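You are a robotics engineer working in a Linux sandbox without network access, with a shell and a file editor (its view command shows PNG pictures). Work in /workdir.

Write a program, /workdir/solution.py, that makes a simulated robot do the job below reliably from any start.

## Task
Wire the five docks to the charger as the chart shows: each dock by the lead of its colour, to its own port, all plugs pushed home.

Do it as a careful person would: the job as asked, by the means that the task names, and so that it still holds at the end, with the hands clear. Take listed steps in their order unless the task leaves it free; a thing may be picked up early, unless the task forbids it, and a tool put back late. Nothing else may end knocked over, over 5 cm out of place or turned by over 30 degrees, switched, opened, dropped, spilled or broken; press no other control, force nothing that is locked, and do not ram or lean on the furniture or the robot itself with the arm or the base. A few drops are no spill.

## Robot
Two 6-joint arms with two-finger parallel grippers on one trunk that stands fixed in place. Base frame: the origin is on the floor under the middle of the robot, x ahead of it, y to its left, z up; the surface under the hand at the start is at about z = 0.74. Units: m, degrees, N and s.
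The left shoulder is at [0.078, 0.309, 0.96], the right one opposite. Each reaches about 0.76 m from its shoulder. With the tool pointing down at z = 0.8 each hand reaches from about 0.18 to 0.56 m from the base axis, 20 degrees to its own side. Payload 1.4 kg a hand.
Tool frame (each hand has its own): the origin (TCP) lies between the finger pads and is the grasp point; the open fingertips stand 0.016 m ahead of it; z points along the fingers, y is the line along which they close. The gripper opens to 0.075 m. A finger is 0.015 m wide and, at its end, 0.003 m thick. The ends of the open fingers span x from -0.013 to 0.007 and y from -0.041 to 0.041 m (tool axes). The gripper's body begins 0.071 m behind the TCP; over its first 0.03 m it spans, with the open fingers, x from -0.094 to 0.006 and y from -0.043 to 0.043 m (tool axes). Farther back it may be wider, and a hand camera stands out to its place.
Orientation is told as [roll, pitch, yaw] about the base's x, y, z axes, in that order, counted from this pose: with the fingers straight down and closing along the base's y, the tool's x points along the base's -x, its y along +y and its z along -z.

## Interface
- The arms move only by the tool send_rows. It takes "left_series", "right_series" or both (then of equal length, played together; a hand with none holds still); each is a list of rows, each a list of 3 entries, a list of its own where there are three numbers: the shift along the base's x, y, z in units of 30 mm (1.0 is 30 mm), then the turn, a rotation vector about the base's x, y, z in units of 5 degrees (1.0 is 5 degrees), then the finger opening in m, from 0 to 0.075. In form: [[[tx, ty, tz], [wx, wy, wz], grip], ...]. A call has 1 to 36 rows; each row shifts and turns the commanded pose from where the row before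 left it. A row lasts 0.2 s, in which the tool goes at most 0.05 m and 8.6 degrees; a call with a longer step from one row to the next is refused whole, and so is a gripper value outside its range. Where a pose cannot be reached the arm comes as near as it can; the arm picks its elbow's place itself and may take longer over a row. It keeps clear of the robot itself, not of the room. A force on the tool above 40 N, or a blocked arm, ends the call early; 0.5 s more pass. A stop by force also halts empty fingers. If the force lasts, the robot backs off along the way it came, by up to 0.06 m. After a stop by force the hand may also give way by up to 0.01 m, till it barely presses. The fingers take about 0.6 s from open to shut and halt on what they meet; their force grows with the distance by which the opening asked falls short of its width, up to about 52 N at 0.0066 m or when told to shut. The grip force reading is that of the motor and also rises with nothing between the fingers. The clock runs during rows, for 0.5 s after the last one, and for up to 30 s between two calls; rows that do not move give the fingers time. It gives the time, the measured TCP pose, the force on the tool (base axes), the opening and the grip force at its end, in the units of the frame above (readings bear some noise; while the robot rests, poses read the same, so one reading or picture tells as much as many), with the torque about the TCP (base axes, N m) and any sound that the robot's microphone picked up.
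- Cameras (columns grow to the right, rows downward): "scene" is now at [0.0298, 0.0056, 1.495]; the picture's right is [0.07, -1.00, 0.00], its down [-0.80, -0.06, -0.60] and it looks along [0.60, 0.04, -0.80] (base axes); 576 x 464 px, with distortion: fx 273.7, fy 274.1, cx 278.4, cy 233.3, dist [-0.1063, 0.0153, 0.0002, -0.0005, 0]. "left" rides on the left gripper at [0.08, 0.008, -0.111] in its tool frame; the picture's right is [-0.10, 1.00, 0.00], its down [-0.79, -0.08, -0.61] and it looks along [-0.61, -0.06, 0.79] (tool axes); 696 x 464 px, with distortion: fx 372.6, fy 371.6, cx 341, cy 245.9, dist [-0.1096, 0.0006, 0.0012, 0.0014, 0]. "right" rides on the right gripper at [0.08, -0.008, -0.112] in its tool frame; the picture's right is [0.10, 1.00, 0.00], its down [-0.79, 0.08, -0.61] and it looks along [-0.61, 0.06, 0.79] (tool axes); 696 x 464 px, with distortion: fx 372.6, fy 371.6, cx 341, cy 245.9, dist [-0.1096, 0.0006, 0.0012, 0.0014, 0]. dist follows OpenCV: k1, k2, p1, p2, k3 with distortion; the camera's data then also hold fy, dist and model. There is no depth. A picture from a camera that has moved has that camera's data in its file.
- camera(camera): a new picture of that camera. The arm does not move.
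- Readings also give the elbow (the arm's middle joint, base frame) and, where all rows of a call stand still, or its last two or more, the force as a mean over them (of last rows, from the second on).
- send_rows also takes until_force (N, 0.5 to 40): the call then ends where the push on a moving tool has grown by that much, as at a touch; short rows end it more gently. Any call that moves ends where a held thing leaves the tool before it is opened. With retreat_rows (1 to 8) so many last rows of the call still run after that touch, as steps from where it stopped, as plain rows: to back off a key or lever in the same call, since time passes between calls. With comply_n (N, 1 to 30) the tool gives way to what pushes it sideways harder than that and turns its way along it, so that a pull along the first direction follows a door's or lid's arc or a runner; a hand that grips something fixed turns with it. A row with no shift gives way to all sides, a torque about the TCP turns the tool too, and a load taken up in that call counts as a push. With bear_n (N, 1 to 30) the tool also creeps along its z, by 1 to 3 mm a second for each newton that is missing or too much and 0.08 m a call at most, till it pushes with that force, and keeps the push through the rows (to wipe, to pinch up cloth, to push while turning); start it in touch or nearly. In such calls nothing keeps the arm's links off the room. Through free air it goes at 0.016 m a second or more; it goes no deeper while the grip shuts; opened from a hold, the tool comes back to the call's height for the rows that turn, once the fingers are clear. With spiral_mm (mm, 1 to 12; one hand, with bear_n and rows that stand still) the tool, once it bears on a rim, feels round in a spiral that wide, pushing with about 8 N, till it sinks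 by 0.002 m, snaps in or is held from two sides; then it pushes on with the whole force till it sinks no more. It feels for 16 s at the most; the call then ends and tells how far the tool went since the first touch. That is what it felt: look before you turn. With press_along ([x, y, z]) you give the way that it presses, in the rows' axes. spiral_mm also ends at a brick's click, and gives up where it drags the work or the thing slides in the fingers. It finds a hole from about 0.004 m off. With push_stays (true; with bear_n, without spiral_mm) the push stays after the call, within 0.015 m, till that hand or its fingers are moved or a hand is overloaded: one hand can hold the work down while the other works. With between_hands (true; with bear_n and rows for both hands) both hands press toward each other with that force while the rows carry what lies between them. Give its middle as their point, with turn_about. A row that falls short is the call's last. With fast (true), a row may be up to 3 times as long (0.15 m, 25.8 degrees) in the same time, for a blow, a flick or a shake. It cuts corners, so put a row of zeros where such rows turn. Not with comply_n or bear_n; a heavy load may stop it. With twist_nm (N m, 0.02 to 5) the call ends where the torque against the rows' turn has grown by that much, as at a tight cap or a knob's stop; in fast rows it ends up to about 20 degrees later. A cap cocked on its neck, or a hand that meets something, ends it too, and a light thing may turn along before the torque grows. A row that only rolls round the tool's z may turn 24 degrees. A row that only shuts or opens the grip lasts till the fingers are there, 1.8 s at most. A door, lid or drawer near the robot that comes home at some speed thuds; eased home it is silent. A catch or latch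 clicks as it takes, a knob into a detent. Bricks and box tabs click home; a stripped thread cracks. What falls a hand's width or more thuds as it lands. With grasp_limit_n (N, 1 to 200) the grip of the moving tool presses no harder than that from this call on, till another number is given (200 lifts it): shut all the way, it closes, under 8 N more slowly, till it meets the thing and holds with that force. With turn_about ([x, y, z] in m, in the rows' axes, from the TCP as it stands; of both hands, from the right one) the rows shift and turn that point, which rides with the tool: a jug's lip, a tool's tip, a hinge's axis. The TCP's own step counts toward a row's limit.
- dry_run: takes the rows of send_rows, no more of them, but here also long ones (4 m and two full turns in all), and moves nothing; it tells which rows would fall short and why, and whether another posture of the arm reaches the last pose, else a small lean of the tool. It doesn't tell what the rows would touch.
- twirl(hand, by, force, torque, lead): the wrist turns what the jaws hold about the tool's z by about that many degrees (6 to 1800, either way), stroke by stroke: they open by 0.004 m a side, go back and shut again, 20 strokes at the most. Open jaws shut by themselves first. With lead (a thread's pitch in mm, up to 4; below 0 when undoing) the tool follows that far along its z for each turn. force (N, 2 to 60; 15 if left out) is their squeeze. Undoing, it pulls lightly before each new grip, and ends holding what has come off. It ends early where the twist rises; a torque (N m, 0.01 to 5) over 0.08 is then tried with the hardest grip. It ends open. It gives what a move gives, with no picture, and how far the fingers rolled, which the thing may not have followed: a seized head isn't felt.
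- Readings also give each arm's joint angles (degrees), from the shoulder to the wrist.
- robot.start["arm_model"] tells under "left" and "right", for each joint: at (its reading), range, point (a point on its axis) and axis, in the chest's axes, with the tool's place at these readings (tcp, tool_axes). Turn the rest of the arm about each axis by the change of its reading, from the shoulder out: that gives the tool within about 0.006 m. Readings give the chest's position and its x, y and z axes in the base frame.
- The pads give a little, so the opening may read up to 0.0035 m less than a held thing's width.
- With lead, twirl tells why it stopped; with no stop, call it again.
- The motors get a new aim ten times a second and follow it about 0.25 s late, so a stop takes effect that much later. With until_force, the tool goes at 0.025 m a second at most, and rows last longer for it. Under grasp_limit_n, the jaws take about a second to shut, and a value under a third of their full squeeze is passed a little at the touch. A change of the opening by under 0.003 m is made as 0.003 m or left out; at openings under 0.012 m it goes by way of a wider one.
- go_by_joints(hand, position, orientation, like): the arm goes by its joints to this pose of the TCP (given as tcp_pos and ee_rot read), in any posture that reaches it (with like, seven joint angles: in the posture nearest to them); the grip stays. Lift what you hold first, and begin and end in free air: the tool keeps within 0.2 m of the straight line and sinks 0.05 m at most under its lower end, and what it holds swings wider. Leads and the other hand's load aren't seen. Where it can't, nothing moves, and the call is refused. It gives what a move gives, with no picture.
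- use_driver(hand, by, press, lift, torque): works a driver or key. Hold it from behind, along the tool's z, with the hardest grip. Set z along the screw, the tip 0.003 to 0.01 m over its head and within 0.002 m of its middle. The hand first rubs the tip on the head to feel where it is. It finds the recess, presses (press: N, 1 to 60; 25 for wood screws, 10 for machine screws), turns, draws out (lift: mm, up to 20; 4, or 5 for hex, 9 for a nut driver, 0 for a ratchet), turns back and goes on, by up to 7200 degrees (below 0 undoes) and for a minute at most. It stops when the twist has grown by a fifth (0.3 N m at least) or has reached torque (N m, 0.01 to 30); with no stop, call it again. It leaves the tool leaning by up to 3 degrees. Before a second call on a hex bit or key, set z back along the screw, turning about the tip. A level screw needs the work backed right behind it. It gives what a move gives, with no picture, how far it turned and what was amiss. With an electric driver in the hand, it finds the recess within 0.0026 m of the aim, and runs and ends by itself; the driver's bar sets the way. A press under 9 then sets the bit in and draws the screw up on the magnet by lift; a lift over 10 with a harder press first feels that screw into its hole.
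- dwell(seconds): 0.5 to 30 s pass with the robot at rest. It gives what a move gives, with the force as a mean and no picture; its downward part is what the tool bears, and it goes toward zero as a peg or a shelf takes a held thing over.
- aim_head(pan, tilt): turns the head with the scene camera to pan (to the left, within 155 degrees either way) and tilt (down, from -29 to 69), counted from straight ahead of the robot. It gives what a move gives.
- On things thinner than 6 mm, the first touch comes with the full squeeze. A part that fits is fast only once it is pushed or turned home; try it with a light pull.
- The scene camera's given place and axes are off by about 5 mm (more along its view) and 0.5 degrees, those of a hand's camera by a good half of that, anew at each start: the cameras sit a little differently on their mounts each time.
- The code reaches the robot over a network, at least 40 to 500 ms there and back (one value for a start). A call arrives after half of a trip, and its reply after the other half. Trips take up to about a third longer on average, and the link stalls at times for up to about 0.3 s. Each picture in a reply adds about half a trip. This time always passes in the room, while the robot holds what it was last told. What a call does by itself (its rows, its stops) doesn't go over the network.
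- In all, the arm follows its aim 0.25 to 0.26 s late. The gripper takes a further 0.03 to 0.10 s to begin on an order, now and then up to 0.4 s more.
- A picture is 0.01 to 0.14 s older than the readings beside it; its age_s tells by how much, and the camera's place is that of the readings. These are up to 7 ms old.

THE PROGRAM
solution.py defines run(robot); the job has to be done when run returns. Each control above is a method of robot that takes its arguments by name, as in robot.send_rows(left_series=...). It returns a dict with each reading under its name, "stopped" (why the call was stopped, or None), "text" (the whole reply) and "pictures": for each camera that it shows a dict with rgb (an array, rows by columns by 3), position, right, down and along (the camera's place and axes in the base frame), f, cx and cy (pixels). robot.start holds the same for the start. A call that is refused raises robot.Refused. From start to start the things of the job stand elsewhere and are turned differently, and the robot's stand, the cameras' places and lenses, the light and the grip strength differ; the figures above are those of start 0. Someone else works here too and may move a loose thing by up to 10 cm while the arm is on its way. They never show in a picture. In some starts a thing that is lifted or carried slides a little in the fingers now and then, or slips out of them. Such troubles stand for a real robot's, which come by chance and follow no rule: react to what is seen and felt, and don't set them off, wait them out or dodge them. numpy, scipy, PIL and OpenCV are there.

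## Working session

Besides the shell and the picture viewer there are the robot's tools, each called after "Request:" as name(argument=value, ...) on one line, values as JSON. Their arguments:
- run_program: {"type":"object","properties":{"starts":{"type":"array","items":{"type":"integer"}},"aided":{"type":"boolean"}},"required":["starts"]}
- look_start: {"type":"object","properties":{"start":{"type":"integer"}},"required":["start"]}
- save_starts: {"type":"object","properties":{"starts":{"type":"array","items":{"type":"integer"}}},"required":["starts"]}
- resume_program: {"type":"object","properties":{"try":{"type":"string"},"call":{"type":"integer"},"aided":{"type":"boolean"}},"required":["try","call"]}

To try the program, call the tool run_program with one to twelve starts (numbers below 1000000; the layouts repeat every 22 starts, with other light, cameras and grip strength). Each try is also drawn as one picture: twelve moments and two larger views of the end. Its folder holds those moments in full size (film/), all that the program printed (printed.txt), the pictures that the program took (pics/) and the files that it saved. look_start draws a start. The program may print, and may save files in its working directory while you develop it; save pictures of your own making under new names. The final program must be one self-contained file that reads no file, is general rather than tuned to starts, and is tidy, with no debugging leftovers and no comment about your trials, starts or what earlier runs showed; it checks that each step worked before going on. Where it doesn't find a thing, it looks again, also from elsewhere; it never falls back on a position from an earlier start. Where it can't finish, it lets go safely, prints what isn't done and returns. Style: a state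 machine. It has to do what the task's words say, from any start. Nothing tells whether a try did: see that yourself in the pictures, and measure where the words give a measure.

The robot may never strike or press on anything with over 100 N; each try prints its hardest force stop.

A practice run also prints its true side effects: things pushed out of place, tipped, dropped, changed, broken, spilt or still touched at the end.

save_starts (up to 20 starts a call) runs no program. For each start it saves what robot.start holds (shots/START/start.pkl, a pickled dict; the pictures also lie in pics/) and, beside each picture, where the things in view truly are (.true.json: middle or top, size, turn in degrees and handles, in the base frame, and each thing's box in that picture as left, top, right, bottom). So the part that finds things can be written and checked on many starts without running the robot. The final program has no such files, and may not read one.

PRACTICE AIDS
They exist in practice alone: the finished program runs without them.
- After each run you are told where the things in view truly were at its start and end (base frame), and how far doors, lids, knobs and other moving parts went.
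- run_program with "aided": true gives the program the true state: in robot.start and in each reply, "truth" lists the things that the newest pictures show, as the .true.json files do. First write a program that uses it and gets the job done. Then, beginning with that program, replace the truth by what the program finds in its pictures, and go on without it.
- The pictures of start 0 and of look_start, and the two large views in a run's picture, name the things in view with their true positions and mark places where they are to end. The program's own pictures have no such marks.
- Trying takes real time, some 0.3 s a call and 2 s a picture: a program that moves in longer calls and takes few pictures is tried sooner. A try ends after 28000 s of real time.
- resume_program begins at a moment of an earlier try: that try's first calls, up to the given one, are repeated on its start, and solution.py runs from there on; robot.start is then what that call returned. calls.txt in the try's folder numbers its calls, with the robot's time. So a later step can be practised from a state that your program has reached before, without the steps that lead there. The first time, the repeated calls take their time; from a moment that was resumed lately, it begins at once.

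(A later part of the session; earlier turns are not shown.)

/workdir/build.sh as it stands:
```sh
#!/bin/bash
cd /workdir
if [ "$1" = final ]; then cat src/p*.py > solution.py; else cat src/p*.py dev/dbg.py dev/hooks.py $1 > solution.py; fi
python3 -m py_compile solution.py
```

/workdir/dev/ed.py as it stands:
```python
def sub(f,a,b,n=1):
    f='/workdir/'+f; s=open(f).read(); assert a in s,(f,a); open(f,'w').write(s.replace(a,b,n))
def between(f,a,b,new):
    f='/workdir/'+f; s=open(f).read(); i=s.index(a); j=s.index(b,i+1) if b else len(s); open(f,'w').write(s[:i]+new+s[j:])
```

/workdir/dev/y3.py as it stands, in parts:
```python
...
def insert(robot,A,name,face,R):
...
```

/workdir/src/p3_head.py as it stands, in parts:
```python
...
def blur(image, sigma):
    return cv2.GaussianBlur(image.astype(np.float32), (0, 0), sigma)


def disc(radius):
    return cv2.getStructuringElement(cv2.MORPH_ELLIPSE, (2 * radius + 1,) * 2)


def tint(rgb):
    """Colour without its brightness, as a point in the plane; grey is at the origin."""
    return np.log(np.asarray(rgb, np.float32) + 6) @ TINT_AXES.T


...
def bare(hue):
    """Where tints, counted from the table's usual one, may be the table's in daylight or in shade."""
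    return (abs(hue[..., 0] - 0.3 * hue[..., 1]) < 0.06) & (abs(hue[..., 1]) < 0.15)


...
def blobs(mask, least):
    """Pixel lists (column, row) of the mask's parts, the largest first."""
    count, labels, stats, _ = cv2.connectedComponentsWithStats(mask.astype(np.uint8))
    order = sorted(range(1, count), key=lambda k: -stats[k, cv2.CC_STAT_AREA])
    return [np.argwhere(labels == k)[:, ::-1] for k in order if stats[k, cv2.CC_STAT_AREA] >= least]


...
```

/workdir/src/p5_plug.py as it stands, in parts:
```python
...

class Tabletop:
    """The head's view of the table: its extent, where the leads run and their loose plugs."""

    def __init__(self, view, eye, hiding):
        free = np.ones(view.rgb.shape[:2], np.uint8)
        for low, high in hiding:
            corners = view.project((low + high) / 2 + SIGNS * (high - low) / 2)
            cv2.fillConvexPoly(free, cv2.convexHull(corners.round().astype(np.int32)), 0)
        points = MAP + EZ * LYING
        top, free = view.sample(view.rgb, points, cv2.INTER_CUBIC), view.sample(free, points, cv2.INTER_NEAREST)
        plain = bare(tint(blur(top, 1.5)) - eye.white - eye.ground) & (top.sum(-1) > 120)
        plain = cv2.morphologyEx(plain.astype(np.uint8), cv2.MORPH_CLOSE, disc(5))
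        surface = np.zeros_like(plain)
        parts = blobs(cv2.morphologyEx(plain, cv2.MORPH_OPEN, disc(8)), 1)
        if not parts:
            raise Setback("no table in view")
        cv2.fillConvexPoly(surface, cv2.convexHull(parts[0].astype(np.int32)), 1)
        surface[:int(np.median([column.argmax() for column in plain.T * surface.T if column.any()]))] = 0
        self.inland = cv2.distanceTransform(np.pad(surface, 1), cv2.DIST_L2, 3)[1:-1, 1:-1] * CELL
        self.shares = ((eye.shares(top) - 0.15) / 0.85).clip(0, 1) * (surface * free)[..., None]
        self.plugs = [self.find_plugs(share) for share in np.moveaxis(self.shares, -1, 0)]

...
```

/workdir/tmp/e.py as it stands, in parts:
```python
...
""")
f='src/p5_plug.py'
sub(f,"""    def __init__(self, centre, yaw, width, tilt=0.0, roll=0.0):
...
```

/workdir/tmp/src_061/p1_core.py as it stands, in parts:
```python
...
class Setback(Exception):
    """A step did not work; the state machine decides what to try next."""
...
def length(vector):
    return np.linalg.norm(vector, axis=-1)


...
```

View /workdir/tmp/a.png

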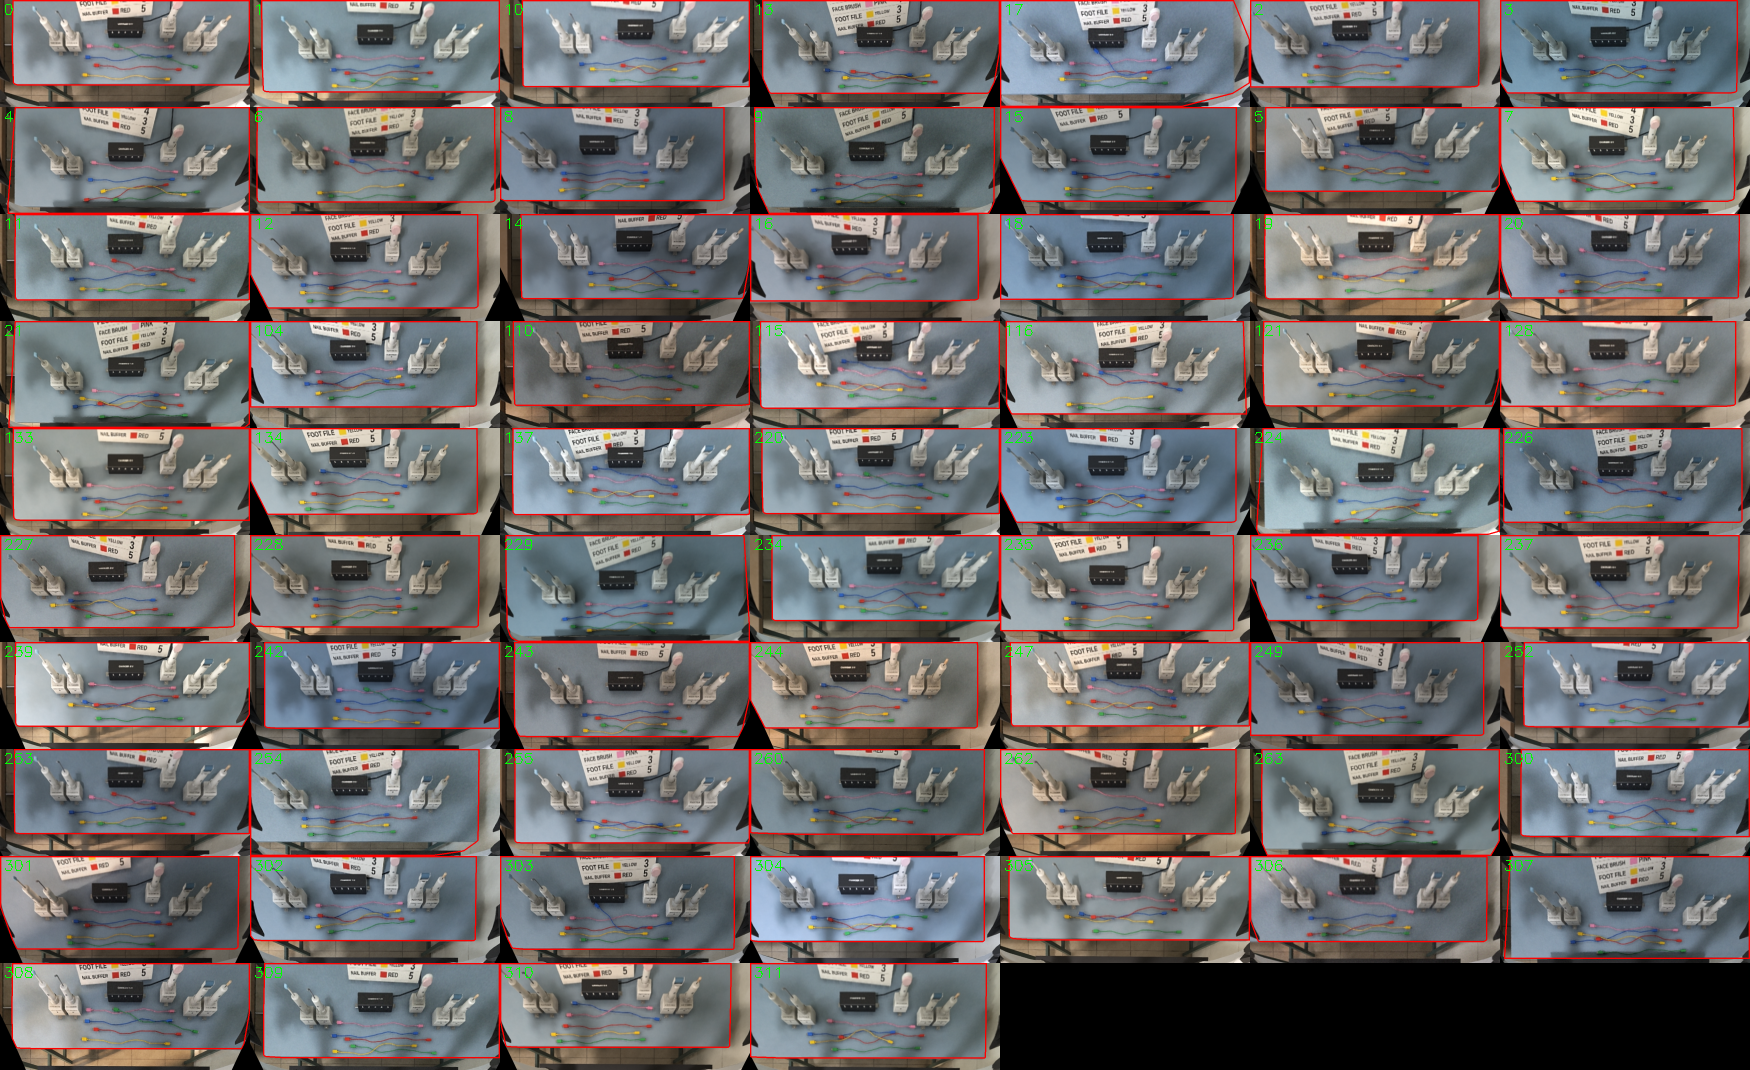

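```bash
cd /workdir && python3 - <<'E'
import sys; sys.path.insert(0,'dev')
from ed import *
between('src/p5_plug.py','''        plain = bare(tint(blur(top, 1.5))''','''        self.inland =''','''        hue, lit = tint(blur(top, 1.5)) - eye.white - eye.ground, top.sum(-1) > 120
        surely, surface = (largest_hull(plain & lit) for plain in (length(hue) < 0.08, bare(hue)))
        surface[:int(np.median(surely.argmax(0)[surely.any(0)]))] = 0
''')
sub('src/p5_plug.py','''class Tabletop:''','''def largest_hull(mask):
    """The convex hull of the largest part of a table map, closed over the cords that cross it."""
    closed = cv2.morphologyEx(mask.astype(np.uint8), cv2.MORPH_CLOSE, disc(5))
    parts = blobs(cv2.morphologyEx(closed, cv2.MORPH_OPEN, disc(8)), 1)
    if not parts:
        raise Setback("no table in view")
    return cv2.fillConvexPoly(np.zeros_like(closed), cv2.convexHull(parts[0].astype(np.int32)), 1)


class Tabletop:''')
E
echo "print([(k,round(f[0],3)) for k,f in zip(seen,F) if f[0]<-0.293])" >> tmp/ff2.py
python3 tmp/ff2.py | tail -2
```

```text
[-0.298 -0.298 -0.856  0.588 10.   ] [-0.272 -0.272 -0.688  0.722 11.   ] [-0.282 -0.282 -0.758  0.668 10.   ]
[('start254', np.float64(-0.298)), ('start306', np.float64(-0.294))]
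```

```bash
cd /workdir && ./build.sh && cp -r src tmp/src_062 && awk 'length>120' src/*.py
```

```text
(no output)
```

Request:
run_program(starts=[308,419,464,427,103,494,498,495,477,125,466,451], aided=true)

```text
start 308: the program ran to its end; ended at 977 s after 401 calls; force stops 0; side effects: none; picture: runs/067_start308/film.png
truly, at the start (base frame, m): blue lead middle [0.449, -0.026, 0.743]; blue flat plug middle [0.45, 0.218, 0.745], turned -1.0 degrees; blue small plug middle [0.456, -0.27, 0.746], turned -178.0 degrees; green lead middle [0.451, -0.186, 0.744]; green flat plug middle [0.519, 0.048, 0.746], turned -17.0 degrees; green small plug middle [0.393, -0.422, 0.745], turned 166.0 degrees; pink lead middle [0.514, -0.037, 0.742]; pink flat plug middle [0.516, 0.209, 0.745], turned 0.0 degrees; pink small plug middle [0.511, -0.283, 0.745], turned 180.0 degrees; yellow lead middle [0.332, -0.012, 0.742]; yellow flat plug middle [0.344, 0.234, 0.745], turned -3.0 degrees; yellow small plug middle [0.32, -0.258, 0.745], turned 177.0 degrees; red lead middle [0.389, -0.079, 0.742]; red flat plug middle [0.402, 0.167, 0.745], turned -3.0 degrees; red small plug middle [0.377, -0.323, 0.745], turned 177.0 degrees; cordless toothbrush middle [0.533, 0.38, 0.883], turned -90.0 degrees
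truly, at the end (base frame, m): blue lead middle [0.426, 0.192, 0.755]; blue flat plug middle [0.551, 0.031, 0.774], turned -90.0 degrees; blue small plug middle [0.471, 0.38, 0.774], turned -89.0 degrees; green lead middle [0.397, 0.155, 0.76]; green flat plug middle [0.551, 0.067, 0.774], turned -90.0 degrees; green small plug middle [0.47, 0.29, 0.773], turned -90.0 degrees; pink lead middle [0.43, -0.134, 0.753]; pink flat plug middle [0.551, -0.041, 0.774], turned -91.0 degrees; pink small plug middle [0.551, -0.25, 0.774], turned -91.0 degrees; yellow lead middle [0.441, -0.191, 0.757]; yellow flat plug middle [0.551, -0.005, 0.774], turned -90.0 degrees; yellow small plug middle [0.471, -0.39, 0.774], turned -90.0 degrees; red lead middle [0.452, -0.274, 0.761]; red flat plug middle [0.551, -0.077, 0.774], turned -89.0 degrees; red small plug middle [0.47, -0.48, 0.774], turned -91.0 degrees; cordless nail buffer middle [0.533, -0.48, 0.861], turned -90.0 degrees
chart: the blue lead joins dock 1 and port 2, from the left
chart: the green lead joins dock 2 and port 1, from the left
chart: the pink lead joins dock 3 and port 4, from the left
chart: the red lead joins dock 5 and port 5, from the left
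chart: the yellow lead joins dock 4 and port 3, from the left
the red lead's dock plug is home
the yellow lead's dock plug is home
the pink lead's dock plug is home
the red lead's charger plug is home
the yellow lead's charger plug is home
grasp: something is in the fingers' way at the pink lead's charger plug
the pink lead's charger plug is home
the blue lead's dock plug is home
the blue lead's charger plug is home
the green lead's dock plug is home
the green lead's charger plug is home
all five docks are wired

start 419: the program ran to its end; ended at 1125 s after 461 calls; force stops 0; side effects: none; picture: runs/067_start419/film.png
truly, at the start (base frame, m): blue lead middle [0.378, -0.005, 0.742]; blue flat plug middle [0.368, 0.24, 0.745], turned 2.0 degrees; blue small plug middle [0.388, -0.251, 0.745], turned -178.0 degrees; green lead middle [0.285, -0.116, 0.742]; green flat plug middle [0.306, 0.128, 0.745], turned -3.0 degrees; green small plug middle [0.27, -0.36, 0.745], turned 175.0 degrees; pink lead middle [0.44, -0.035, 0.742]; pink flat plug middle [0.448, 0.211, 0.745], turned -2.0 degrees; pink small plug middle [0.433, -0.281, 0.745], turned 178.0 degrees; yellow lead middle [0.292, -0.004, 0.743]; yellow flat plug middle [0.274, 0.235, 0.745], turned -3.0 degrees; yellow small plug middle [0.313, -0.243, 0.745], turned 180.0 degrees; red lead middle [0.349, -0.084, 0.742]; red flat plug middle [0.349, 0.162, 0.745], turned 0.0 degrees; red small plug middle [0.349, -0.329, 0.745], turned -180.0 degrees; cordless face brush middle [0.563, -0.25, 0.865], turned -90.0 degrees
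truly, at the end (base frame, m): blue lead middle [0.379, 0.203, 0.755]; blue flat plug middle [0.501, 0.031, 0.773], turned 90.0 degrees; blue small plug middle [0.421, 0.38, 0.773], turned -90.0 degrees; green lead middle [0.346, 0.158, 0.758]; green flat plug middle [0.501, 0.067, 0.774], turned -90.0 degrees; green small plug middle [0.42, 0.29, 0.774], turned -90.0 degrees; pink lead middle [0.38, -0.136, 0.753]; pink flat plug middle [0.501, -0.041, 0.774], turned -90.0 degrees; pink small plug middle [0.501, -0.25, 0.773], turned -90.0 degrees; yellow lead middle [0.391, -0.191, 0.757]; yellow flat plug middle [0.501, -0.005, 0.774], turned -90.0 degrees; yellow small plug middle [0.421, -0.39, 0.774], turned -91.0 degrees; red lead middle [0.401, -0.276, 0.761]; red flat plug middle [0.501, -0.078, 0.774], turned -89.0 degrees; red small plug middle [0.42, -0.48, 0.774], turned -92.0 degrees; cordless nail buffer middle [0.483, -0.48, 0.861], turned -90.0 degrees
chart: the blue lead joins dock 1 and port 2, from the left
chart: the green lead joins dock 2 and port 1, from the left
chart: the pink lead joins dock 3 and port 4, from the left
chart: the red lead joins dock 5 and port 5, from the left
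chart: the yellow lead joins dock 4 and port 3, from the left
the red lead's dock plug is home
the pink lead's dock plug is home
the red lead's charger plug is home
the yellow lead's dock plug is home
grasp: something is in the fingers' way at the yellow lead's charger plug
the yellow lead's charger plug is home
the pink lead's charger plug is home
the blue lead's dock plug is home
the blue lead's charger plug is home
the green lead's dock plug is home
the green lead's charger plug is home
all five docks are wired

start 464: the program ran to its end; ended at 2563 s after 1113 calls; force stops 2, the hardest at 40 N; side effects: none; picture: runs/067_start464/film.png
truly, at the start (base frame, m): blue lead middle [0.498, 0.06, 0.742]; blue flat plug middle [0.543, 0.302, 0.745], turned -5.0 degrees; blue small plug middle [0.452, -0.184, 0.745], turned 171.0 degrees; green lead middle [0.326, 0.146, 0.742]; green flat plug middle [0.32, 0.392, 0.745], turned 1.0 degrees; green small plug middle [0.332, -0.099, 0.745], turned -179.0 degrees; pink lead middle [0.502, 0.096, 0.743]; pink flat plug middle [0.474, 0.335, 0.745], turned 5.0 degrees; pink small plug middle [0.516, -0.142, 0.745], turned 174.0 degrees; yellow lead middle [0.365, 0.18, 0.742]; yellow flat plug middle [0.359, 0.426, 0.745], turned 1.0 degrees; yellow small plug middle [0.371, -0.066, 0.745], turned -179.0 degrees; red lead middle [0.41, 0.11, 0.742]; red flat plug middle [0.409, 0.355, 0.745], turned 0.0 degrees; red small plug middle [0.41, -0.135, 0.745], turned -180.0 degrees; cordless nail buffer middle [0.533, -0.33, 0.861], turned -90.0 degrees
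truly, at the end (base frame, m): blue lead middle [0.426, 0.348, 0.754]; blue flat plug middle [0.551, 0.181, 0.774], turned 90.0 degrees; blue small plug middle [0.471, 0.53, 0.774], turned -90.0 degrees; green lead middle [0.396, 0.309, 0.758]; green flat plug middle [0.551, 0.217, 0.773], turned -90.0 degrees; green small plug middle [0.47, 0.44, 0.773], turned -90.0 degrees; pink lead middle [0.411, -0.185, 0.757]; pink flat plug middle [0.314, -0.129, 0.749], turned -94.0 degrees; pink small plug middle [0.551, -0.1, 0.774], turned -91.0 degrees; yellow lead middle [0.441, -0.041, 0.755]; yellow flat plug middle [0.551, 0.145, 0.774], turned -89.0 degrees; yellow small plug middle [0.471, -0.24, 0.774], turned -91.0 degrees; red lead middle [0.452, -0.124, 0.765]; red flat plug middle [0.551, 0.072, 0.774], turned -88.0 degrees; red small plug middle [0.469, -0.329, 0.774], turned -93.0 degrees; cordless toothbrush middle [0.533, 0.53, 0.883], turned -90.0 degrees
chart: the blue lead joins dock 1 and port 2, from the left
chart: the green lead joins dock 2 and port 1, from the left
chart: the pink lead joins dock 3 and port 4, from the left
chart: the red lead joins dock 5 and port 5, from the left
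chart: the yellow lead joins dock 4 and port 3, from the left
the red lead's dock plug is home
the pink lead's dock plug is home
grasp: something is in the fingers' way at the blue lead's charger plug
the red lead's charger plug is home
the yellow lead's dock plug is home
the yellow lead's charger plug is home
grasp: something is in the fingers' way at the pink lead's charger plug
grasp: the pink lead's charger plug does not lie where it was seen
the blue lead's dock plug is home
the blue lead's charger plug is home
the green lead's dock plug is home
the green lead's charger plug is home
the pink lead's dock plug is not home
the pink lead's dock plug is in, to be looked at
not done: the pink lead's charger plug

start 427: the program ran to its end; ended at 3009 s after 1318 calls; force stops 1, the hardest at 60 N; side effects: charge green lead a on the floor; charge green lead b on the floor; charge yellow lead a on the floor; charge yellow lead b on the floor; picture: runs/067_start427/film.png
truly, at the start (base frame, m): blue lead middle [0.33, 0.121, 0.742]; blue flat plug middle [0.291, 0.364, 0.745], turned 8.0 degrees; blue small plug middle [0.369, -0.121, 0.745], turned -171.0 degrees; green lead middle [0.251, 0.069, 0.743]; green flat plug middle [0.246, 0.314, 0.745], turned -1.0 degrees; green small plug middle [0.218, -0.166, 0.745], turned 157.0 degrees; pink lead middle [0.383, -0.025, 0.742]; pink flat plug middle [0.379, 0.221, 0.745], turned 1.0 degrees; pink small plug middle [0.386, -0.271, 0.745], turned -179.0 degrees; yellow lead middle [0.243, -0.028, 0.742]; yellow flat plug middle [0.222, 0.215, 0.745], turned 4.0 degrees; yellow small plug middle [0.261, -0.272, 0.745], turned -180.0 degrees; red lead middle [0.319, -0.027, 0.743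]; red flat plug middle [0.329, 0.219, 0.746], turned -4.0 degrees; red small plug middle [0.319, -0.272, 0.745], turned -179.0 degrees; cordless face brush middle [0.513, -0.2, 0.865], turned -90.0 degrees
truly, at the end (base frame, m): blue lead middle [0.324, 0.243, 0.756]; blue flat plug middle [0.451, 0.081, 0.774], turned -90.0 degrees; blue small plug middle [0.371, 0.43, 0.774], turned -89.0 degrees; pink lead middle [0.33, -0.086, 0.753]; pink flat plug middle [0.451, 0.009, 0.774], turned -90.0 degrees; pink small plug middle [0.451, -0.2, 0.774], turned -90.0 degrees; red lead middle [0.35, -0.224, 0.762]; red flat plug middle [0.451, -0.027, 0.774], turned -89.0 degrees; red small plug middle [0.37, -0.429, 0.774], turned -92.0 degrees; cordless toothbrush middle [0.433, 0.43, 0.883], turned -90.0 degrees; cordless flosser middle [0.433, 0.34, 0.881], turned -90.0 degrees
arger plug can be taken
tug: no piece of the cord of the green lead's charger plug can be taken
tug: no piece of the cord of the green lead's charger plug can be taken
tug: no piece of the cord of the green lead's charger plug can be taken
tug: no piece of the cord of the green lead's charger plug can be taken
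tug: no piece of the cord of the green lead's charger plug can be taken
tug: no piece of the cord of the green lead's charger plug can be taken
tug: no piece of the cord of the green lead's charger plug can be taken
tug: no piece of the cord of the green lead's charger plug can be taken
tug: no piece of the cord of the green lead's charger plug can be taken
tug: no piece of the cord of the green lead's charger plug can be taken
tug: no piece of the cord of the green lead's charger plug can be taken
tug: no piece of the cord of the green lead's charger plug can be taken
tug: no piece of the cord of the green lead's charger plug can be taken
the red lead's charger plug is home
the pink lead's charger plug is home
the blue lead's dock plug is home
the blue lead's charger plug is home
tug: no piece of the cord of the green lead's dock plug can be taken
tug: no piece of the cord of the green lead's dock plug can be taken
tug: no piece of the cord of the green lead's dock plug can be taken
tug: no piece of the cord of the green lead's dock plug can be taken
tug: no piece of the cord of the green lead's dock plug can be taken
tug: no piece of the cord of the green lead's dock plug can be taken
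tug: no piece of the cord of the green lead's dock plug can be taken
tug: no piece of the cord of the green lead's dock plug can be taken
tug: no piece of the cord of the green lead's dock plug can be taken
tug: no piece of the cord of the green lead's dock plug can be taken
tug: no piece of the cord of the green lead's dock plug can be taken
tug: no piece of the cord of the green lead's dock plug can be taken
tug: no piece of the cord of the green lead's dock plug can be taken
tug: no piece of the cord of the green lead's dock plug can be taken
tug: no piece of the cord of the green lead's dock plug can be taken
tug: no piece of the cord of the green lead's dock plug can be taken
tug: no piece of the cord of the yellow lead's charger plug can be taken
tug: no piece of the cord of the yellow lead's charger plug can be taken
tug: no piece of the cord of the yellow lead's charger plug can be taken
tug: no piece of the cord of the yellow lead's charger plug can be taken

start 103: the program ran to its end; ended at 972 s after 401 calls; force stops 0; side effects: none; picture: runs/067_start103/film.png
truly, at the start (base frame, m): blue lead middle [0.403, 0.058, 0.742]; blue flat plug middle [0.405, 0.304, 0.745], turned -1.0 degrees; blue small plug middle [0.4, -0.188, 0.745], turned 179.0 degrees; green lead middle [0.272, 0.092, 0.742]; green flat plug middle [0.276, 0.338, 0.745], turned -1.0 degrees; green small plug middle [0.268, -0.153, 0.745], turned 179.0 degrees; pink lead middle [0.468, 0.06, 0.742]; pink flat plug middle [0.482, 0.306, 0.745], turned -3.0 degrees; pink small plug middle [0.454, -0.186, 0.745], turned 177.0 degrees; yellow lead middle [0.315, 0.097, 0.742]; yellow flat plug middle [0.311, 0.343, 0.745], turned 1.0 degrees; yellow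 small plug middle [0.318, -0.149, 0.745], turned -179.0 degrees; red lead middle [0.383, -0.01, 0.742]; red flat plug middle [0.381, 0.236, 0.745], turned 1.0 degrees; red small plug middle [0.386, -0.255, 0.745], turned -179.0 degrees; cordless face brush middle [0.563, -0.15, 0.865], turned -90.0 degrees
truly, at the end (base frame, m): blue lead middle [0.375, 0.293, 0.755]; blue flat plug middle [0.501, 0.131, 0.774], turned -90.0 degrees; blue small plug middle [0.421, 0.48, 0.774], turned -90.0 degrees; green lead middle [0.346, 0.256, 0.759]; green flat plug middle [0.501, 0.167, 0.774], turned -90.0 degrees; green small plug middle [0.42, 0.39, 0.774], turned -90.0 degrees; pink lead middle [0.38, -0.036, 0.753]; pink flat plug middle [0.501, 0.059, 0.774], turned -90.0 degrees; pink small plug middle [0.501, -0.15, 0.774], turned -90.0 degrees; yellow lead middle [0.391, -0.091, 0.757]; yellow flat plug middle [0.501, 0.095, 0.774], turned -90.0 degrees; yellow small plug middle [0.421, -0.29, 0.774], turned -91.0 degrees; red lead middle [0.402, -0.174, 0.762]; red flat plug middle [0.501, 0.023, 0.774], turned -89.0 degrees; red small plug middle [0.42, -0.379, 0.774], turned -91.0 degrees; cordless toothbrush middle [0.483, 0.48, 0.883], turned -90.0 degrees
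chart: the blue lead joins dock 1 and port 2, from the left
chart: the green lead joins dock 2 and port 1, from the left
chart: the pink lead joins dock 3 and port 4, from the left
chart: the red lead joins dock 5 and port 5, from the left
chart: the yellow lead joins dock 4 and port 3, from the left
the red lead's dock plug is home
the pink lead's dock plug is home
the red lead's charger plug is home
the yellow lead's dock plug is home
the yellow lead's charger plug is home
the pink lead's charger plug is home
the blue lead's dock plug is home
the blue lead's charger plug is home
the green lead's dock plug is home
the green lead's charger plug is home
all five docks are wired

start 494: the program ran to its end; ended at 982 s after 402 calls; force stops 1, the hardest at 40 N; side effects: none; picture: runs/067_start494/film.png
truly, at the start (base frame, m): blue lead middle [0.436, 0.018, 0.742]; blue flat plug middle [0.421, 0.263, 0.745], turned 4.0 degrees; blue small plug middle [0.451, -0.228, 0.745], turned -176.0 degrees; green lead middle [0.329, -0.166, 0.742]; green flat plug middle [0.322, 0.079, 0.745], turned 1.0 degrees; green small plug middle [0.335, -0.411, 0.745], turned -179.0 degrees; pink lead middle [0.529, -0.111, 0.742]; pink flat plug middle [0.574, 0.131, 0.745], turned -11.0 degrees; pink small plug middle [0.484, -0.353, 0.745], turned 169.0 degrees; yellow lead middle [0.389, -0.047, 0.743]; yellow flat plug middle [0.389, 0.198, 0.745], turned -2.0 degrees; yellow small plug middle [0.384, -0.291, 0.745], turned -179.0 degrees; red lead middle [0.399, -0.219, 0.743]; red flat plug middle [0.409, 0.016, 0.745], turned -5.0 degrees; red small plug middle [0.43, -0.457, 0.745], turned -176.0 degrees; cordless nail buffer middle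 [0.533, -0.53, 0.861], turned -90.0 degrees
truly, at the end (base frame, m): blue lead middle [0.426, 0.143, 0.755]; blue flat plug middle [0.551, -0.019, 0.774], turned -90.0 degrees; blue small plug middle [0.471, 0.33, 0.774], turned -89.0 degrees; green lead middle [0.396, 0.107, 0.759]; green flat plug middle [0.551, 0.017, 0.774], turned -90.0 degrees; green small plug middle [0.47, 0.24, 0.774], turned -90.0 degrees; pink lead middle [0.43, -0.186, 0.754]; pink flat plug middle [0.551, -0.091, 0.774], turned -90.0 degrees; pink small plug middle [0.551, -0.3, 0.773], turned -90.0 degrees; yellow lead middle [0.44, -0.24, 0.757]; yellow flat plug middle [0.551, -0.055, 0.774], turned -89.0 degrees; yellow small plug middle [0.471, -0.44, 0.774], turned -91.0 degrees; red lead middle [0.449, -0.323, 0.766]; red flat plug middle [0.551, -0.127, 0.774], turned -90.0 degrees; red small plug middle [0.47, -0.529, 0.774], turned -92.0 degrees; cordless foot file middle [0.533, -0.44, 0.86], turned -90.0 degrees
chart: the blue lead joins dock 1 and port 2, from the left
chart: the green lead joins dock 2 and port 1, from the left
chart: the pink lead joins dock 3 and port 4, from the left
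chart: the red lead joins dock 5 and port 5, from the left
chart: the yellow lead joins dock 4 and port 3, from the left
the red lead's dock plug is home
the yellow lead's dock plug is home
the pink lead's dock plug is home
the red lead's charger plug is home
the yellow lead's charger plug is home
the pink lead's charger plug is home
grasp: something is in the fingers' way at the blue lead's dock plug
the blue lead's dock plug is home
the blue lead's charger plug is home
the green lead's dock plug is home
the green lead's charger plug is home
all five docks are wired

start 498: the program ran to its end; ended at 1135 s after 512 calls; force stops 0; side effects: none; picture: runs/067_start498/film.png
truly, at the start (base frame, m): blue lead middle [0.442, -0.039, 0.743]; blue flat plug middle [0.439, 0.2, 0.745], turned 1.0 degrees; blue small plug middle [0.374, -0.25, 0.75], turned 132.0 degrees; green lead middle [0.337, -0.176, 0.742]; green flat plug middle [0.345, 0.069, 0.745], turned -2.0 degrees; green small plug middle [0.329, -0.421, 0.745], turned 178.0 degrees; pink lead middle [0.5, -0.11, 0.742]; pink flat plug middle [0.492, 0.136, 0.745], turned 2.0 degrees; pink small plug middle [0.508, -0.356, 0.745], turned -178.0 degrees; yellow lead middle [0.367, -0.05, 0.742]; yellow flat plug middle [0.369, 0.196, 0.745], turned 0.0 degrees; yellow small plug middle [0.364, -0.297, 0.745], turned 179.0 degrees; red lead middle [0.426, -0.163, 0.742]; red flat plug middle [0.403, 0.077, 0.745], turned 2.0 degrees; red small plug middle [0.441, -0.403, 0.745], turned 179.0 degrees; cordless foot file middle [0.533, -0.44, 0.86], turned -90.0 degrees
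truly, at the end (base frame, m): blue lead middle [0.429, 0.152, 0.755]; blue flat plug middle [0.551, -0.019, 0.774], turned 90.0 degrees; blue small plug middle [0.471, 0.33, 0.774], turned -89.0 degrees; green lead middle [0.396, 0.109, 0.758]; green flat plug middle [0.551, 0.017, 0.773], turned -90.0 degrees; green small plug middle [0.47, 0.24, 0.774], turned -90.0 degrees; pink lead middle [0.429, -0.19, 0.753]; pink flat plug middle [0.551, -0.091, 0.774], turned -90.0 degrees; pink small plug middle [0.551, -0.3, 0.774], turned -90.0 degrees; yellow lead middle [0.449, -0.242, 0.757]; yellow flat plug middle [0.551, -0.055, 0.774], turned -89.0 degrees; yellow small plug middle [0.471, -0.439, 0.774], turned -92.0 degrees; red lead middle [0.448, -0.322, 0.757]; red flat plug middle [0.55, -0.128, 0.774], turned -87.0 degrees; red small plug middle [0.469, -0.529, 0.774], turned -93.0 degrees; cordless nail buffer middle [0.533, -0.53, 0.861], turned -90.0 degrees
chart: the blue lead joins dock 1 and port 2, from the left
chart: the green lead joins dock 2 and port 1, from the left
chart: the pink lead joins dock 3 and port 4, from the left
chart: the red lead joins dock 5 and port 5, from the left
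chart: the yellow lead joins dock 4 and port 3, from the left
the red lead's dock plug is home
the pink lead's dock plug is home
the yellow lead's dock plug is home
the yellow lead's charger plug is home
the pink lead's charger plug is home
align: the red lead's charger plug sits askew in the hand
the red lead's charger plug is not home
align: the red lead's charger plug sits askew in the hand
the red lead's charger plug is not home
the red lead's charger plug is home
the blue lead's dock plug is home
the blue lead's charger plug is home
the green lead's dock plug is home
the green lead's charger plug is home
all five docks are wired

start 495: the program ran to its end; ended at 949 s after 394 calls; force stops 0; side effects: none; picture: runs/067_start495/film.png
truly, at the start (base frame, m): blue lead middle [0.428, 0.074, 0.742]; blue flat plug middle [0.415, 0.32, 0.745], turned 3.0 degrees; blue small plug middle [0.441, -0.172, 0.745], turned -177.0 degrees; green lead middle [0.346, -0.101, 0.742]; green flat plug middle [0.347, 0.145, 0.745], turned -1.0 degrees; green small plug middle [0.345, -0.345, 0.745], turned 180.0 degrees; pink lead middle [0.477, -0.041, 0.744]; pink flat plug middle [0.505, 0.199, 0.745], turned -7.0 degrees; pink small plug middle [0.471, -0.285, 0.746], turned 180.0 degrees; yellow lead middle [0.368, 0.008, 0.742]; yellow flat plug middle [0.355, 0.254, 0.745], turned 3.0 degrees; yellow small plug middle [0.381, -0.238, 0.745], turned -177.0 degrees; red lead middle [0.467, -0.172, 0.742]; red flat plug middle [0.525, 0.064, 0.745], turned -10.0 degrees; red small plug middle [0.407, -0.407, 0.745], turned 165.0 degrees; cordless flosser middle [0.533, 0.29, 0.881], turned -90.0 degrees
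truly, at the end (base frame, m): blue lead middle [0.425, 0.193, 0.755]; blue flat plug middle [0.551, 0.031, 0.774], turned -90.0 degrees; blue small plug middle [0.471, 0.38, 0.774], turned -89.0 degrees; green lead middle [0.396, 0.157, 0.759]; green flat plug middle [0.551, 0.067, 0.774], turned -90.0 degrees; green small plug middle [0.47, 0.29, 0.774], turned -90.0 degrees; pink lead middle [0.43, -0.137, 0.754]; pink flat plug middle [0.551, -0.041, 0.774], turned -90.0 degrees; pink small plug middle [0.551, -0.25, 0.774], turned -90.0 degrees; yellow lead middle [0.439, -0.19, 0.758]; yellow flat plug middle [0.551, -0.005, 0.774], turned -89.0 degrees; yellow small plug middle [0.471, -0.389, 0.774], turned -91.0 degrees; red lead middle [0.454, -0.275, 0.758]; red flat plug middle [0.551, -0.077, 0.773], turned -90.0 degrees; red small plug middle [0.47, -0.48, 0.774], turned -91.0 degrees; cordless nail buffer middle [0.533, -0.48, 0.861], turned -90.0 degrees
chart: the blue lead joins dock 1 and port 2, from the left
chart: the green lead joins dock 2 and port 1, from the left
chart: the pink lead joins dock 3 and port 4, from the left
chart: the red lead joins dock 5 and port 5, from the left
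chart: the yellow lead joins dock 4 and port 3, from the left
the red lead's dock plug is home
the yellow lead's dock plug is home
the pink lead's dock plug is home
the yellow lead's charger plug is home
the pink lead's charger plug is home
the red lead's charger plug is home
the blue lead's dock plug is home
the blue lead's charger plug is home
the green lead's dock plug is home
the green lead's charger plug is home
all five docks are wired

start 477: the program ran to its end; ended at 1166 s after 469 calls; force stops 0; side effects: none; picture: runs/067_start477/film.png
truly, at the start (base frame, m): blue lead middle [0.403, 0.058, 0.742]; blue flat plug middle [0.405, 0.304, 0.745], turned -1.0 degrees; blue small plug middle [0.4, -0.188, 0.745], turned 179.0 degrees; green lead middle [0.272, 0.092, 0.742]; green flat plug middle [0.276, 0.338, 0.745], turned -1.0 degrees; green small plug middle [0.268, -0.153, 0.745], turned 179.0 degrees; pink lead middle [0.468, 0.06, 0.742]; pink flat plug middle [0.482, 0.306, 0.745], turned -3.0 degrees; pink small plug middle [0.454, -0.186, 0.745], turned 177.0 degrees; yellow lead middle [0.315, 0.097, 0.742]; yellow flat plug middle [0.311, 0.343, 0.745], turned 1.0 degrees; yellow small plug middle [0.318, -0.149, 0.745], turned -179.0 degrees; red lead middle [0.383, -0.01, 0.742]; red flat plug middle [0.381, 0.236, 0.745], turned 1.0 degrees; red small plug middle [0.386, -0.255, 0.745], turned -179.0 degrees; cordless nail buffer middle [0.483, -0.38, 0.861], turned -90.0 degrees
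truly, at the end (base frame, m): blue lead middle [0.375, 0.293, 0.755]; blue flat plug middle [0.501, 0.131, 0.774], turned -90.0 degrees; blue small plug middle [0.421, 0.48, 0.773], turned -89.0 degrees; green lead middle [0.346, 0.255, 0.76]; green flat plug middle [0.501, 0.167, 0.774], turned -90.0 degrees; green small plug middle [0.419, 0.39, 0.774], turned -90.0 degrees; pink lead middle [0.379, -0.045, 0.756]; pink flat plug middle [0.501, 0.059, 0.774], turned 90.0 degrees; pink small plug middle [0.501, -0.15, 0.774], turned 0.0 degrees; yellow lead middle [0.388, -0.089, 0.766]; yellow flat plug middle [0.501, 0.095, 0.774], turned -90.0 degrees; yellow small plug middle [0.421, -0.289, 0.774], turned -92.0 degrees; red lead middle [0.404, -0.175, 0.759]; red flat plug middle [0.501, 0.023, 0.774], turned -90.0 degrees; red small plug middle [0.42, -0.38, 0.774], turned -90.0 degrees; cordless toothbrush middle [0.483, 0.48, 0.883], turned -90.0 degrees
chart: the blue lead joins dock 1 and port 2, from the left
chart: the green lead joins dock 2 and port 1, from the left
chart: the pink lead joins dock 3 and port 4, from the left
chart: the red lead joins dock 5 and port 5, from the left
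chart: the yellow lead joins dock 4 and port 3, from the left
the red lead's dock plug is home
the pink lead's dock plug is home
the red lead's charger plug is home
the pink lead's charger plug is home
the yellow lead's dock plug is home
the yellow lead's charger plug is home
the blue lead's dock plug is home
the blue lead's charger plug is home
the green lead's dock plug is home
the green lead's charger plug is home
all five docks are wired

start 125: the program ran to its end; ended at 1119 s after 524 calls; force stops 0; side effects: none; picture: runs/067_start125/film.png
truly, at the start (base frame, m): blue lead middle [0.403, 0.058, 0.742]; blue flat plug middle [0.405, 0.304, 0.745], turned -1.0 degrees; blue small plug middle [0.4, -0.188, 0.745], turned 179.0 degrees; green lead middle [0.272, 0.092, 0.742]; green flat plug middle [0.276, 0.338, 0.745], turned -1.0 degrees; green small plug middle [0.268, -0.153, 0.745], turned 179.0 degrees; pink lead middle [0.468, 0.06, 0.742]; pink small plug middle [0.454, -0.186, 0.745], turned 177.0 degrees; yellow lead middle [0.315, 0.097, 0.742]; yellow flat plug middle [0.311, 0.343, 0.745], turned 1.0 degrees; yellow small plug middle [0.318, -0.149, 0.745], turned -179.0 degrees; red lead middle [0.383, -0.01, 0.742]; red flat plug middle [0.381, 0.236, 0.745], turned 1.0 degrees; red small plug middle [0.386, -0.255, 0.745], turned -179.0 degrees; cordless nail buffer middle [0.483, -0.38, 0.861], turned -90.0 degrees; cordless foot file middle [0.483, -0.29, 0.86], turned -90.0 degrees
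truly, at the end (base frame, m): blue lead middle [0.375, 0.293, 0.755]; blue flat plug middle [0.501, 0.131, 0.774], turned -90.0 degrees; blue small plug middle [0.421, 0.48, 0.774], turned -90.0 degrees; green lead middle [0.346, 0.254, 0.759]; green flat plug middle [0.501, 0.167, 0.774], turned -90.0 degrees; green small plug middle [0.42, 0.39, 0.774], turned -89.0 degrees; pink lead middle [0.38, -0.034, 0.753]; pink flat plug middle [0.501, 0.059, 0.774], turned -90.0 degrees; pink small plug middle [0.501, -0.15, 0.774], turned -90.0 degrees; yellow lead middle [0.39, -0.091, 0.757]; yellow flat plug middle [0.501, 0.095, 0.774], turned -89.0 degrees; yellow small plug middle [0.421, -0.29, 0.774], turned -91.0 degrees; red lead middle [0.401, -0.174, 0.761]; red flat plug middle [0.501, 0.023, 0.773], turned -89.0 degrees; red small plug middle [0.42, -0.38, 0.774], turned -92.0 degrees; cordless toothbrush middle [0.483, 0.48, 0.883], turned -90.0 degrees
chart: the blue lead joins dock 1 and port 2, from the left
chart: the green lead joins dock 2 and port 1, from the left
chart: the pink lead joins dock 3 and port 4, from the left
chart: the red lead joins dock 5 and port 5, from the left
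chart: the yellow lead joins dock 4 and port 3, from the left
the red lead's dock plug is home
grasp: the fingers closed to 0.0136 m on the pink lead's dock plug
the pink lead's dock plug is home
the red lead's charger plug is home
the yellow lead's dock plug is home
align: the yellow lead's charger plug does not come to its socket
the yellow lead's charger plug is not home
the yellow lead's charger plug is home
the pink lead's charger plug is home
the blue lead's dock plug is home
the blue lead's charger plug is home
the green lead's dock plug is home
the green lead's charger plug is home
all five docks are wired

start 466: the program ran to its end; ended at 1403 s after 561 calls; force stops 0; side effects: none; picture: runs/067_start466/film.png
truly, at the start (base frame, m): blue lead middle [0.358, -0.039, 0.742]; blue flat plug middle [0.354, 0.207, 0.745], turned 1.0 degrees; blue small plug middle [0.361, -0.285, 0.745], turned -179.0 degrees; green lead middle [0.263, -0.189, 0.742]; green flat plug middle [0.237, 0.055, 0.745], turned 7.0 degrees; green small plug middle [0.287, -0.433, 0.745], turned -176.0 degrees; pink lead middle [0.43, -0.059, 0.742]; pink flat plug middle [0.456, 0.186, 0.745], turned -6.0 degrees; pink small plug middle [0.404, -0.303, 0.745], turned 174.0 degrees; yellow lead middle [0.3, -0.113, 0.745]; yellow flat plug middle [0.286, 0.13, 0.745], turned 16.0 degrees; yellow small plug middle [0.268, -0.355, 0.745], turned 176.0 degrees; red lead middle [0.284, -0.009, 0.742]; red flat plug middle [0.235, 0.229, 0.745], turned 10.0 degrees; red small plug middle [0.328, -0.246, 0.745], turned -170.0 degrees; cordless face brush middle [0.513, -0.25, 0.865], turned -90.0 degrees
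truly, at the end (base frame, m): blue lead middle [0.324, 0.192, 0.756]; blue flat plug middle [0.451, 0.031, 0.774], turned -90.0 degrees; blue small plug middle [0.371, 0.38, 0.774], turned -89.0 degrees; green lead middle [0.295, 0.162, 0.756]; green flat plug middle [0.451, 0.067, 0.773], turned -89.0 degrees; green small plug middle [0.37, 0.29, 0.774], turned -90.0 degrees; pink lead middle [0.337, -0.124, 0.753]; pink flat plug middle [0.451, -0.041, 0.774], turned -91.0 degrees; pink small plug middle [0.451, -0.25, 0.774], turned -90.0 degrees; yellow lead middle [0.362, -0.192, 0.757]; yellow flat plug middle [0.45, -0.004, 0.774], turned -92.0 degrees; yellow small plug middle [0.371, -0.389, 0.774], turned -92.0 degrees; red lead middle [0.354, -0.271, 0.758]; red flat plug middle [0.451, -0.077, 0.774], turned -89.0 degrees; red small plug middle [0.369, -0.479, 0.774], turned -92.0 degrees; cordless nail buffer middle [0.433, -0.48, 0.861], turned -90.0 degrees
chart: the blue lead joins dock 1 and port 2, from the left
chart: the green lead joins dock 2 and port 1, from the left
chart: the pink lead joins dock 3 and port 4, from the left
chart: the red lead joins dock 5 and port 5, from the left
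chart: the yellow lead joins dock 4 and port 3, from the left
the yellow lead's dock plug is home
the red lead's dock plug is home
the pink lead's dock plug is home
the yellow lead's charger plug is home
the pink lead's charger plug is home
grasp: the fingers closed to 0.0184 m on the red lead's charger plug
grasp: the fingers closed to 0.0184 m on the red lead's charger plug
the red lead's charger plug is home
the blue lead's dock plug is home
the blue lead's charger plug is home
the green lead's dock plug is home
the green lead's charger plug is home
all five docks are wired

start 451: the program ran to its end; ended at 893 s after 391 calls; force stops 0; side effects: none; picture: runs/067_start451/film.png
truly, at the start (base frame, m): blue lead middle [0.428, 0.074, 0.742]; blue flat plug middle [0.415, 0.32, 0.745], turned 3.0 degrees; blue small plug middle [0.441, -0.172, 0.745], turned -177.0 degrees; green lead middle [0.346, -0.101, 0.742]; green flat plug middle [0.347, 0.145, 0.745], turned -1.0 degrees; green small plug middle [0.345, -0.345, 0.745], turned 180.0 degrees; pink lead middle [0.477, -0.041, 0.744]; pink flat plug middle [0.505, 0.199, 0.745], turned -7.0 degrees; pink small plug middle [0.471, -0.285, 0.746], turned 180.0 degrees; yellow lead middle [0.368, 0.008, 0.742]; yellow flat plug middle [0.355, 0.254, 0.745], turned 3.0 degrees; yellow small plug middle [0.381, -0.238, 0.745], turned -177.0 degrees; red lead middle [0.467, -0.172, 0.742]; red flat plug middle [0.525, 0.064, 0.745], turned -10.0 degrees; red small plug middle [0.407, -0.407, 0.745], turned 165.0 degrees; cordless face brush middle [0.613, -0.25, 0.865], turned -90.0 degrees
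truly, at the end (base frame, m): blue lead middle [0.426, 0.192, 0.755]; blue flat plug middle [0.551, 0.031, 0.774], turned -90.0 degrees; blue small plug middle [0.471, 0.38, 0.774], turned -89.0 degrees; green lead middle [0.397, 0.154, 0.76]; green flat plug middle [0.551, 0.067, 0.774], turned -90.0 degrees; green small plug middle [0.47, 0.29, 0.774], turned -90.0 degrees; pink lead middle [0.43, -0.137, 0.753]; pink flat plug middle [0.551, -0.041, 0.774], turned -90.0 degrees; pink small plug middle [0.551, -0.25, 0.774], turned -90.0 degrees; yellow lead middle [0.439, -0.191, 0.757]; yellow flat plug middle [0.551, -0.005, 0.774], turned -89.0 degrees; yellow small plug middle [0.471, -0.39, 0.774], turned -91.0 degrees; red lead middle [0.453, -0.274, 0.757]; red flat plug middle [0.551, -0.077, 0.773], turned -90.0 degrees; red small plug middle [0.47, -0.479, 0.774], turned -92.0 degrees; cordless nail buffer middle [0.533, -0.48, 0.861], turned -90.0 degrees
chart: the blue lead joins dock 1 and port 2, from the left
chart: the green lead joins dock 2 and port 1, from the left
chart: the pink lead joins dock 3 and port 4, from the left
chart: the red lead joins dock 5 and port 5, from the left
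chart: the yellow lead joins dock 4 and port 3, from the left
the red lead's dock plug is home
the yellow lead's dock plug is home
the pink lead's dock plug is home
grasp: something is in the fingers' way at the yellow lead's charger plug
the yellow lead's charger plug is home
the pink lead's charger plug is home
the red lead's charger plug is home
the blue lead's dock plug is home
the blue lead's charger plug is home
the green lead's dock plug is home
the green lead's charger plug is home
all five docks are wired
```

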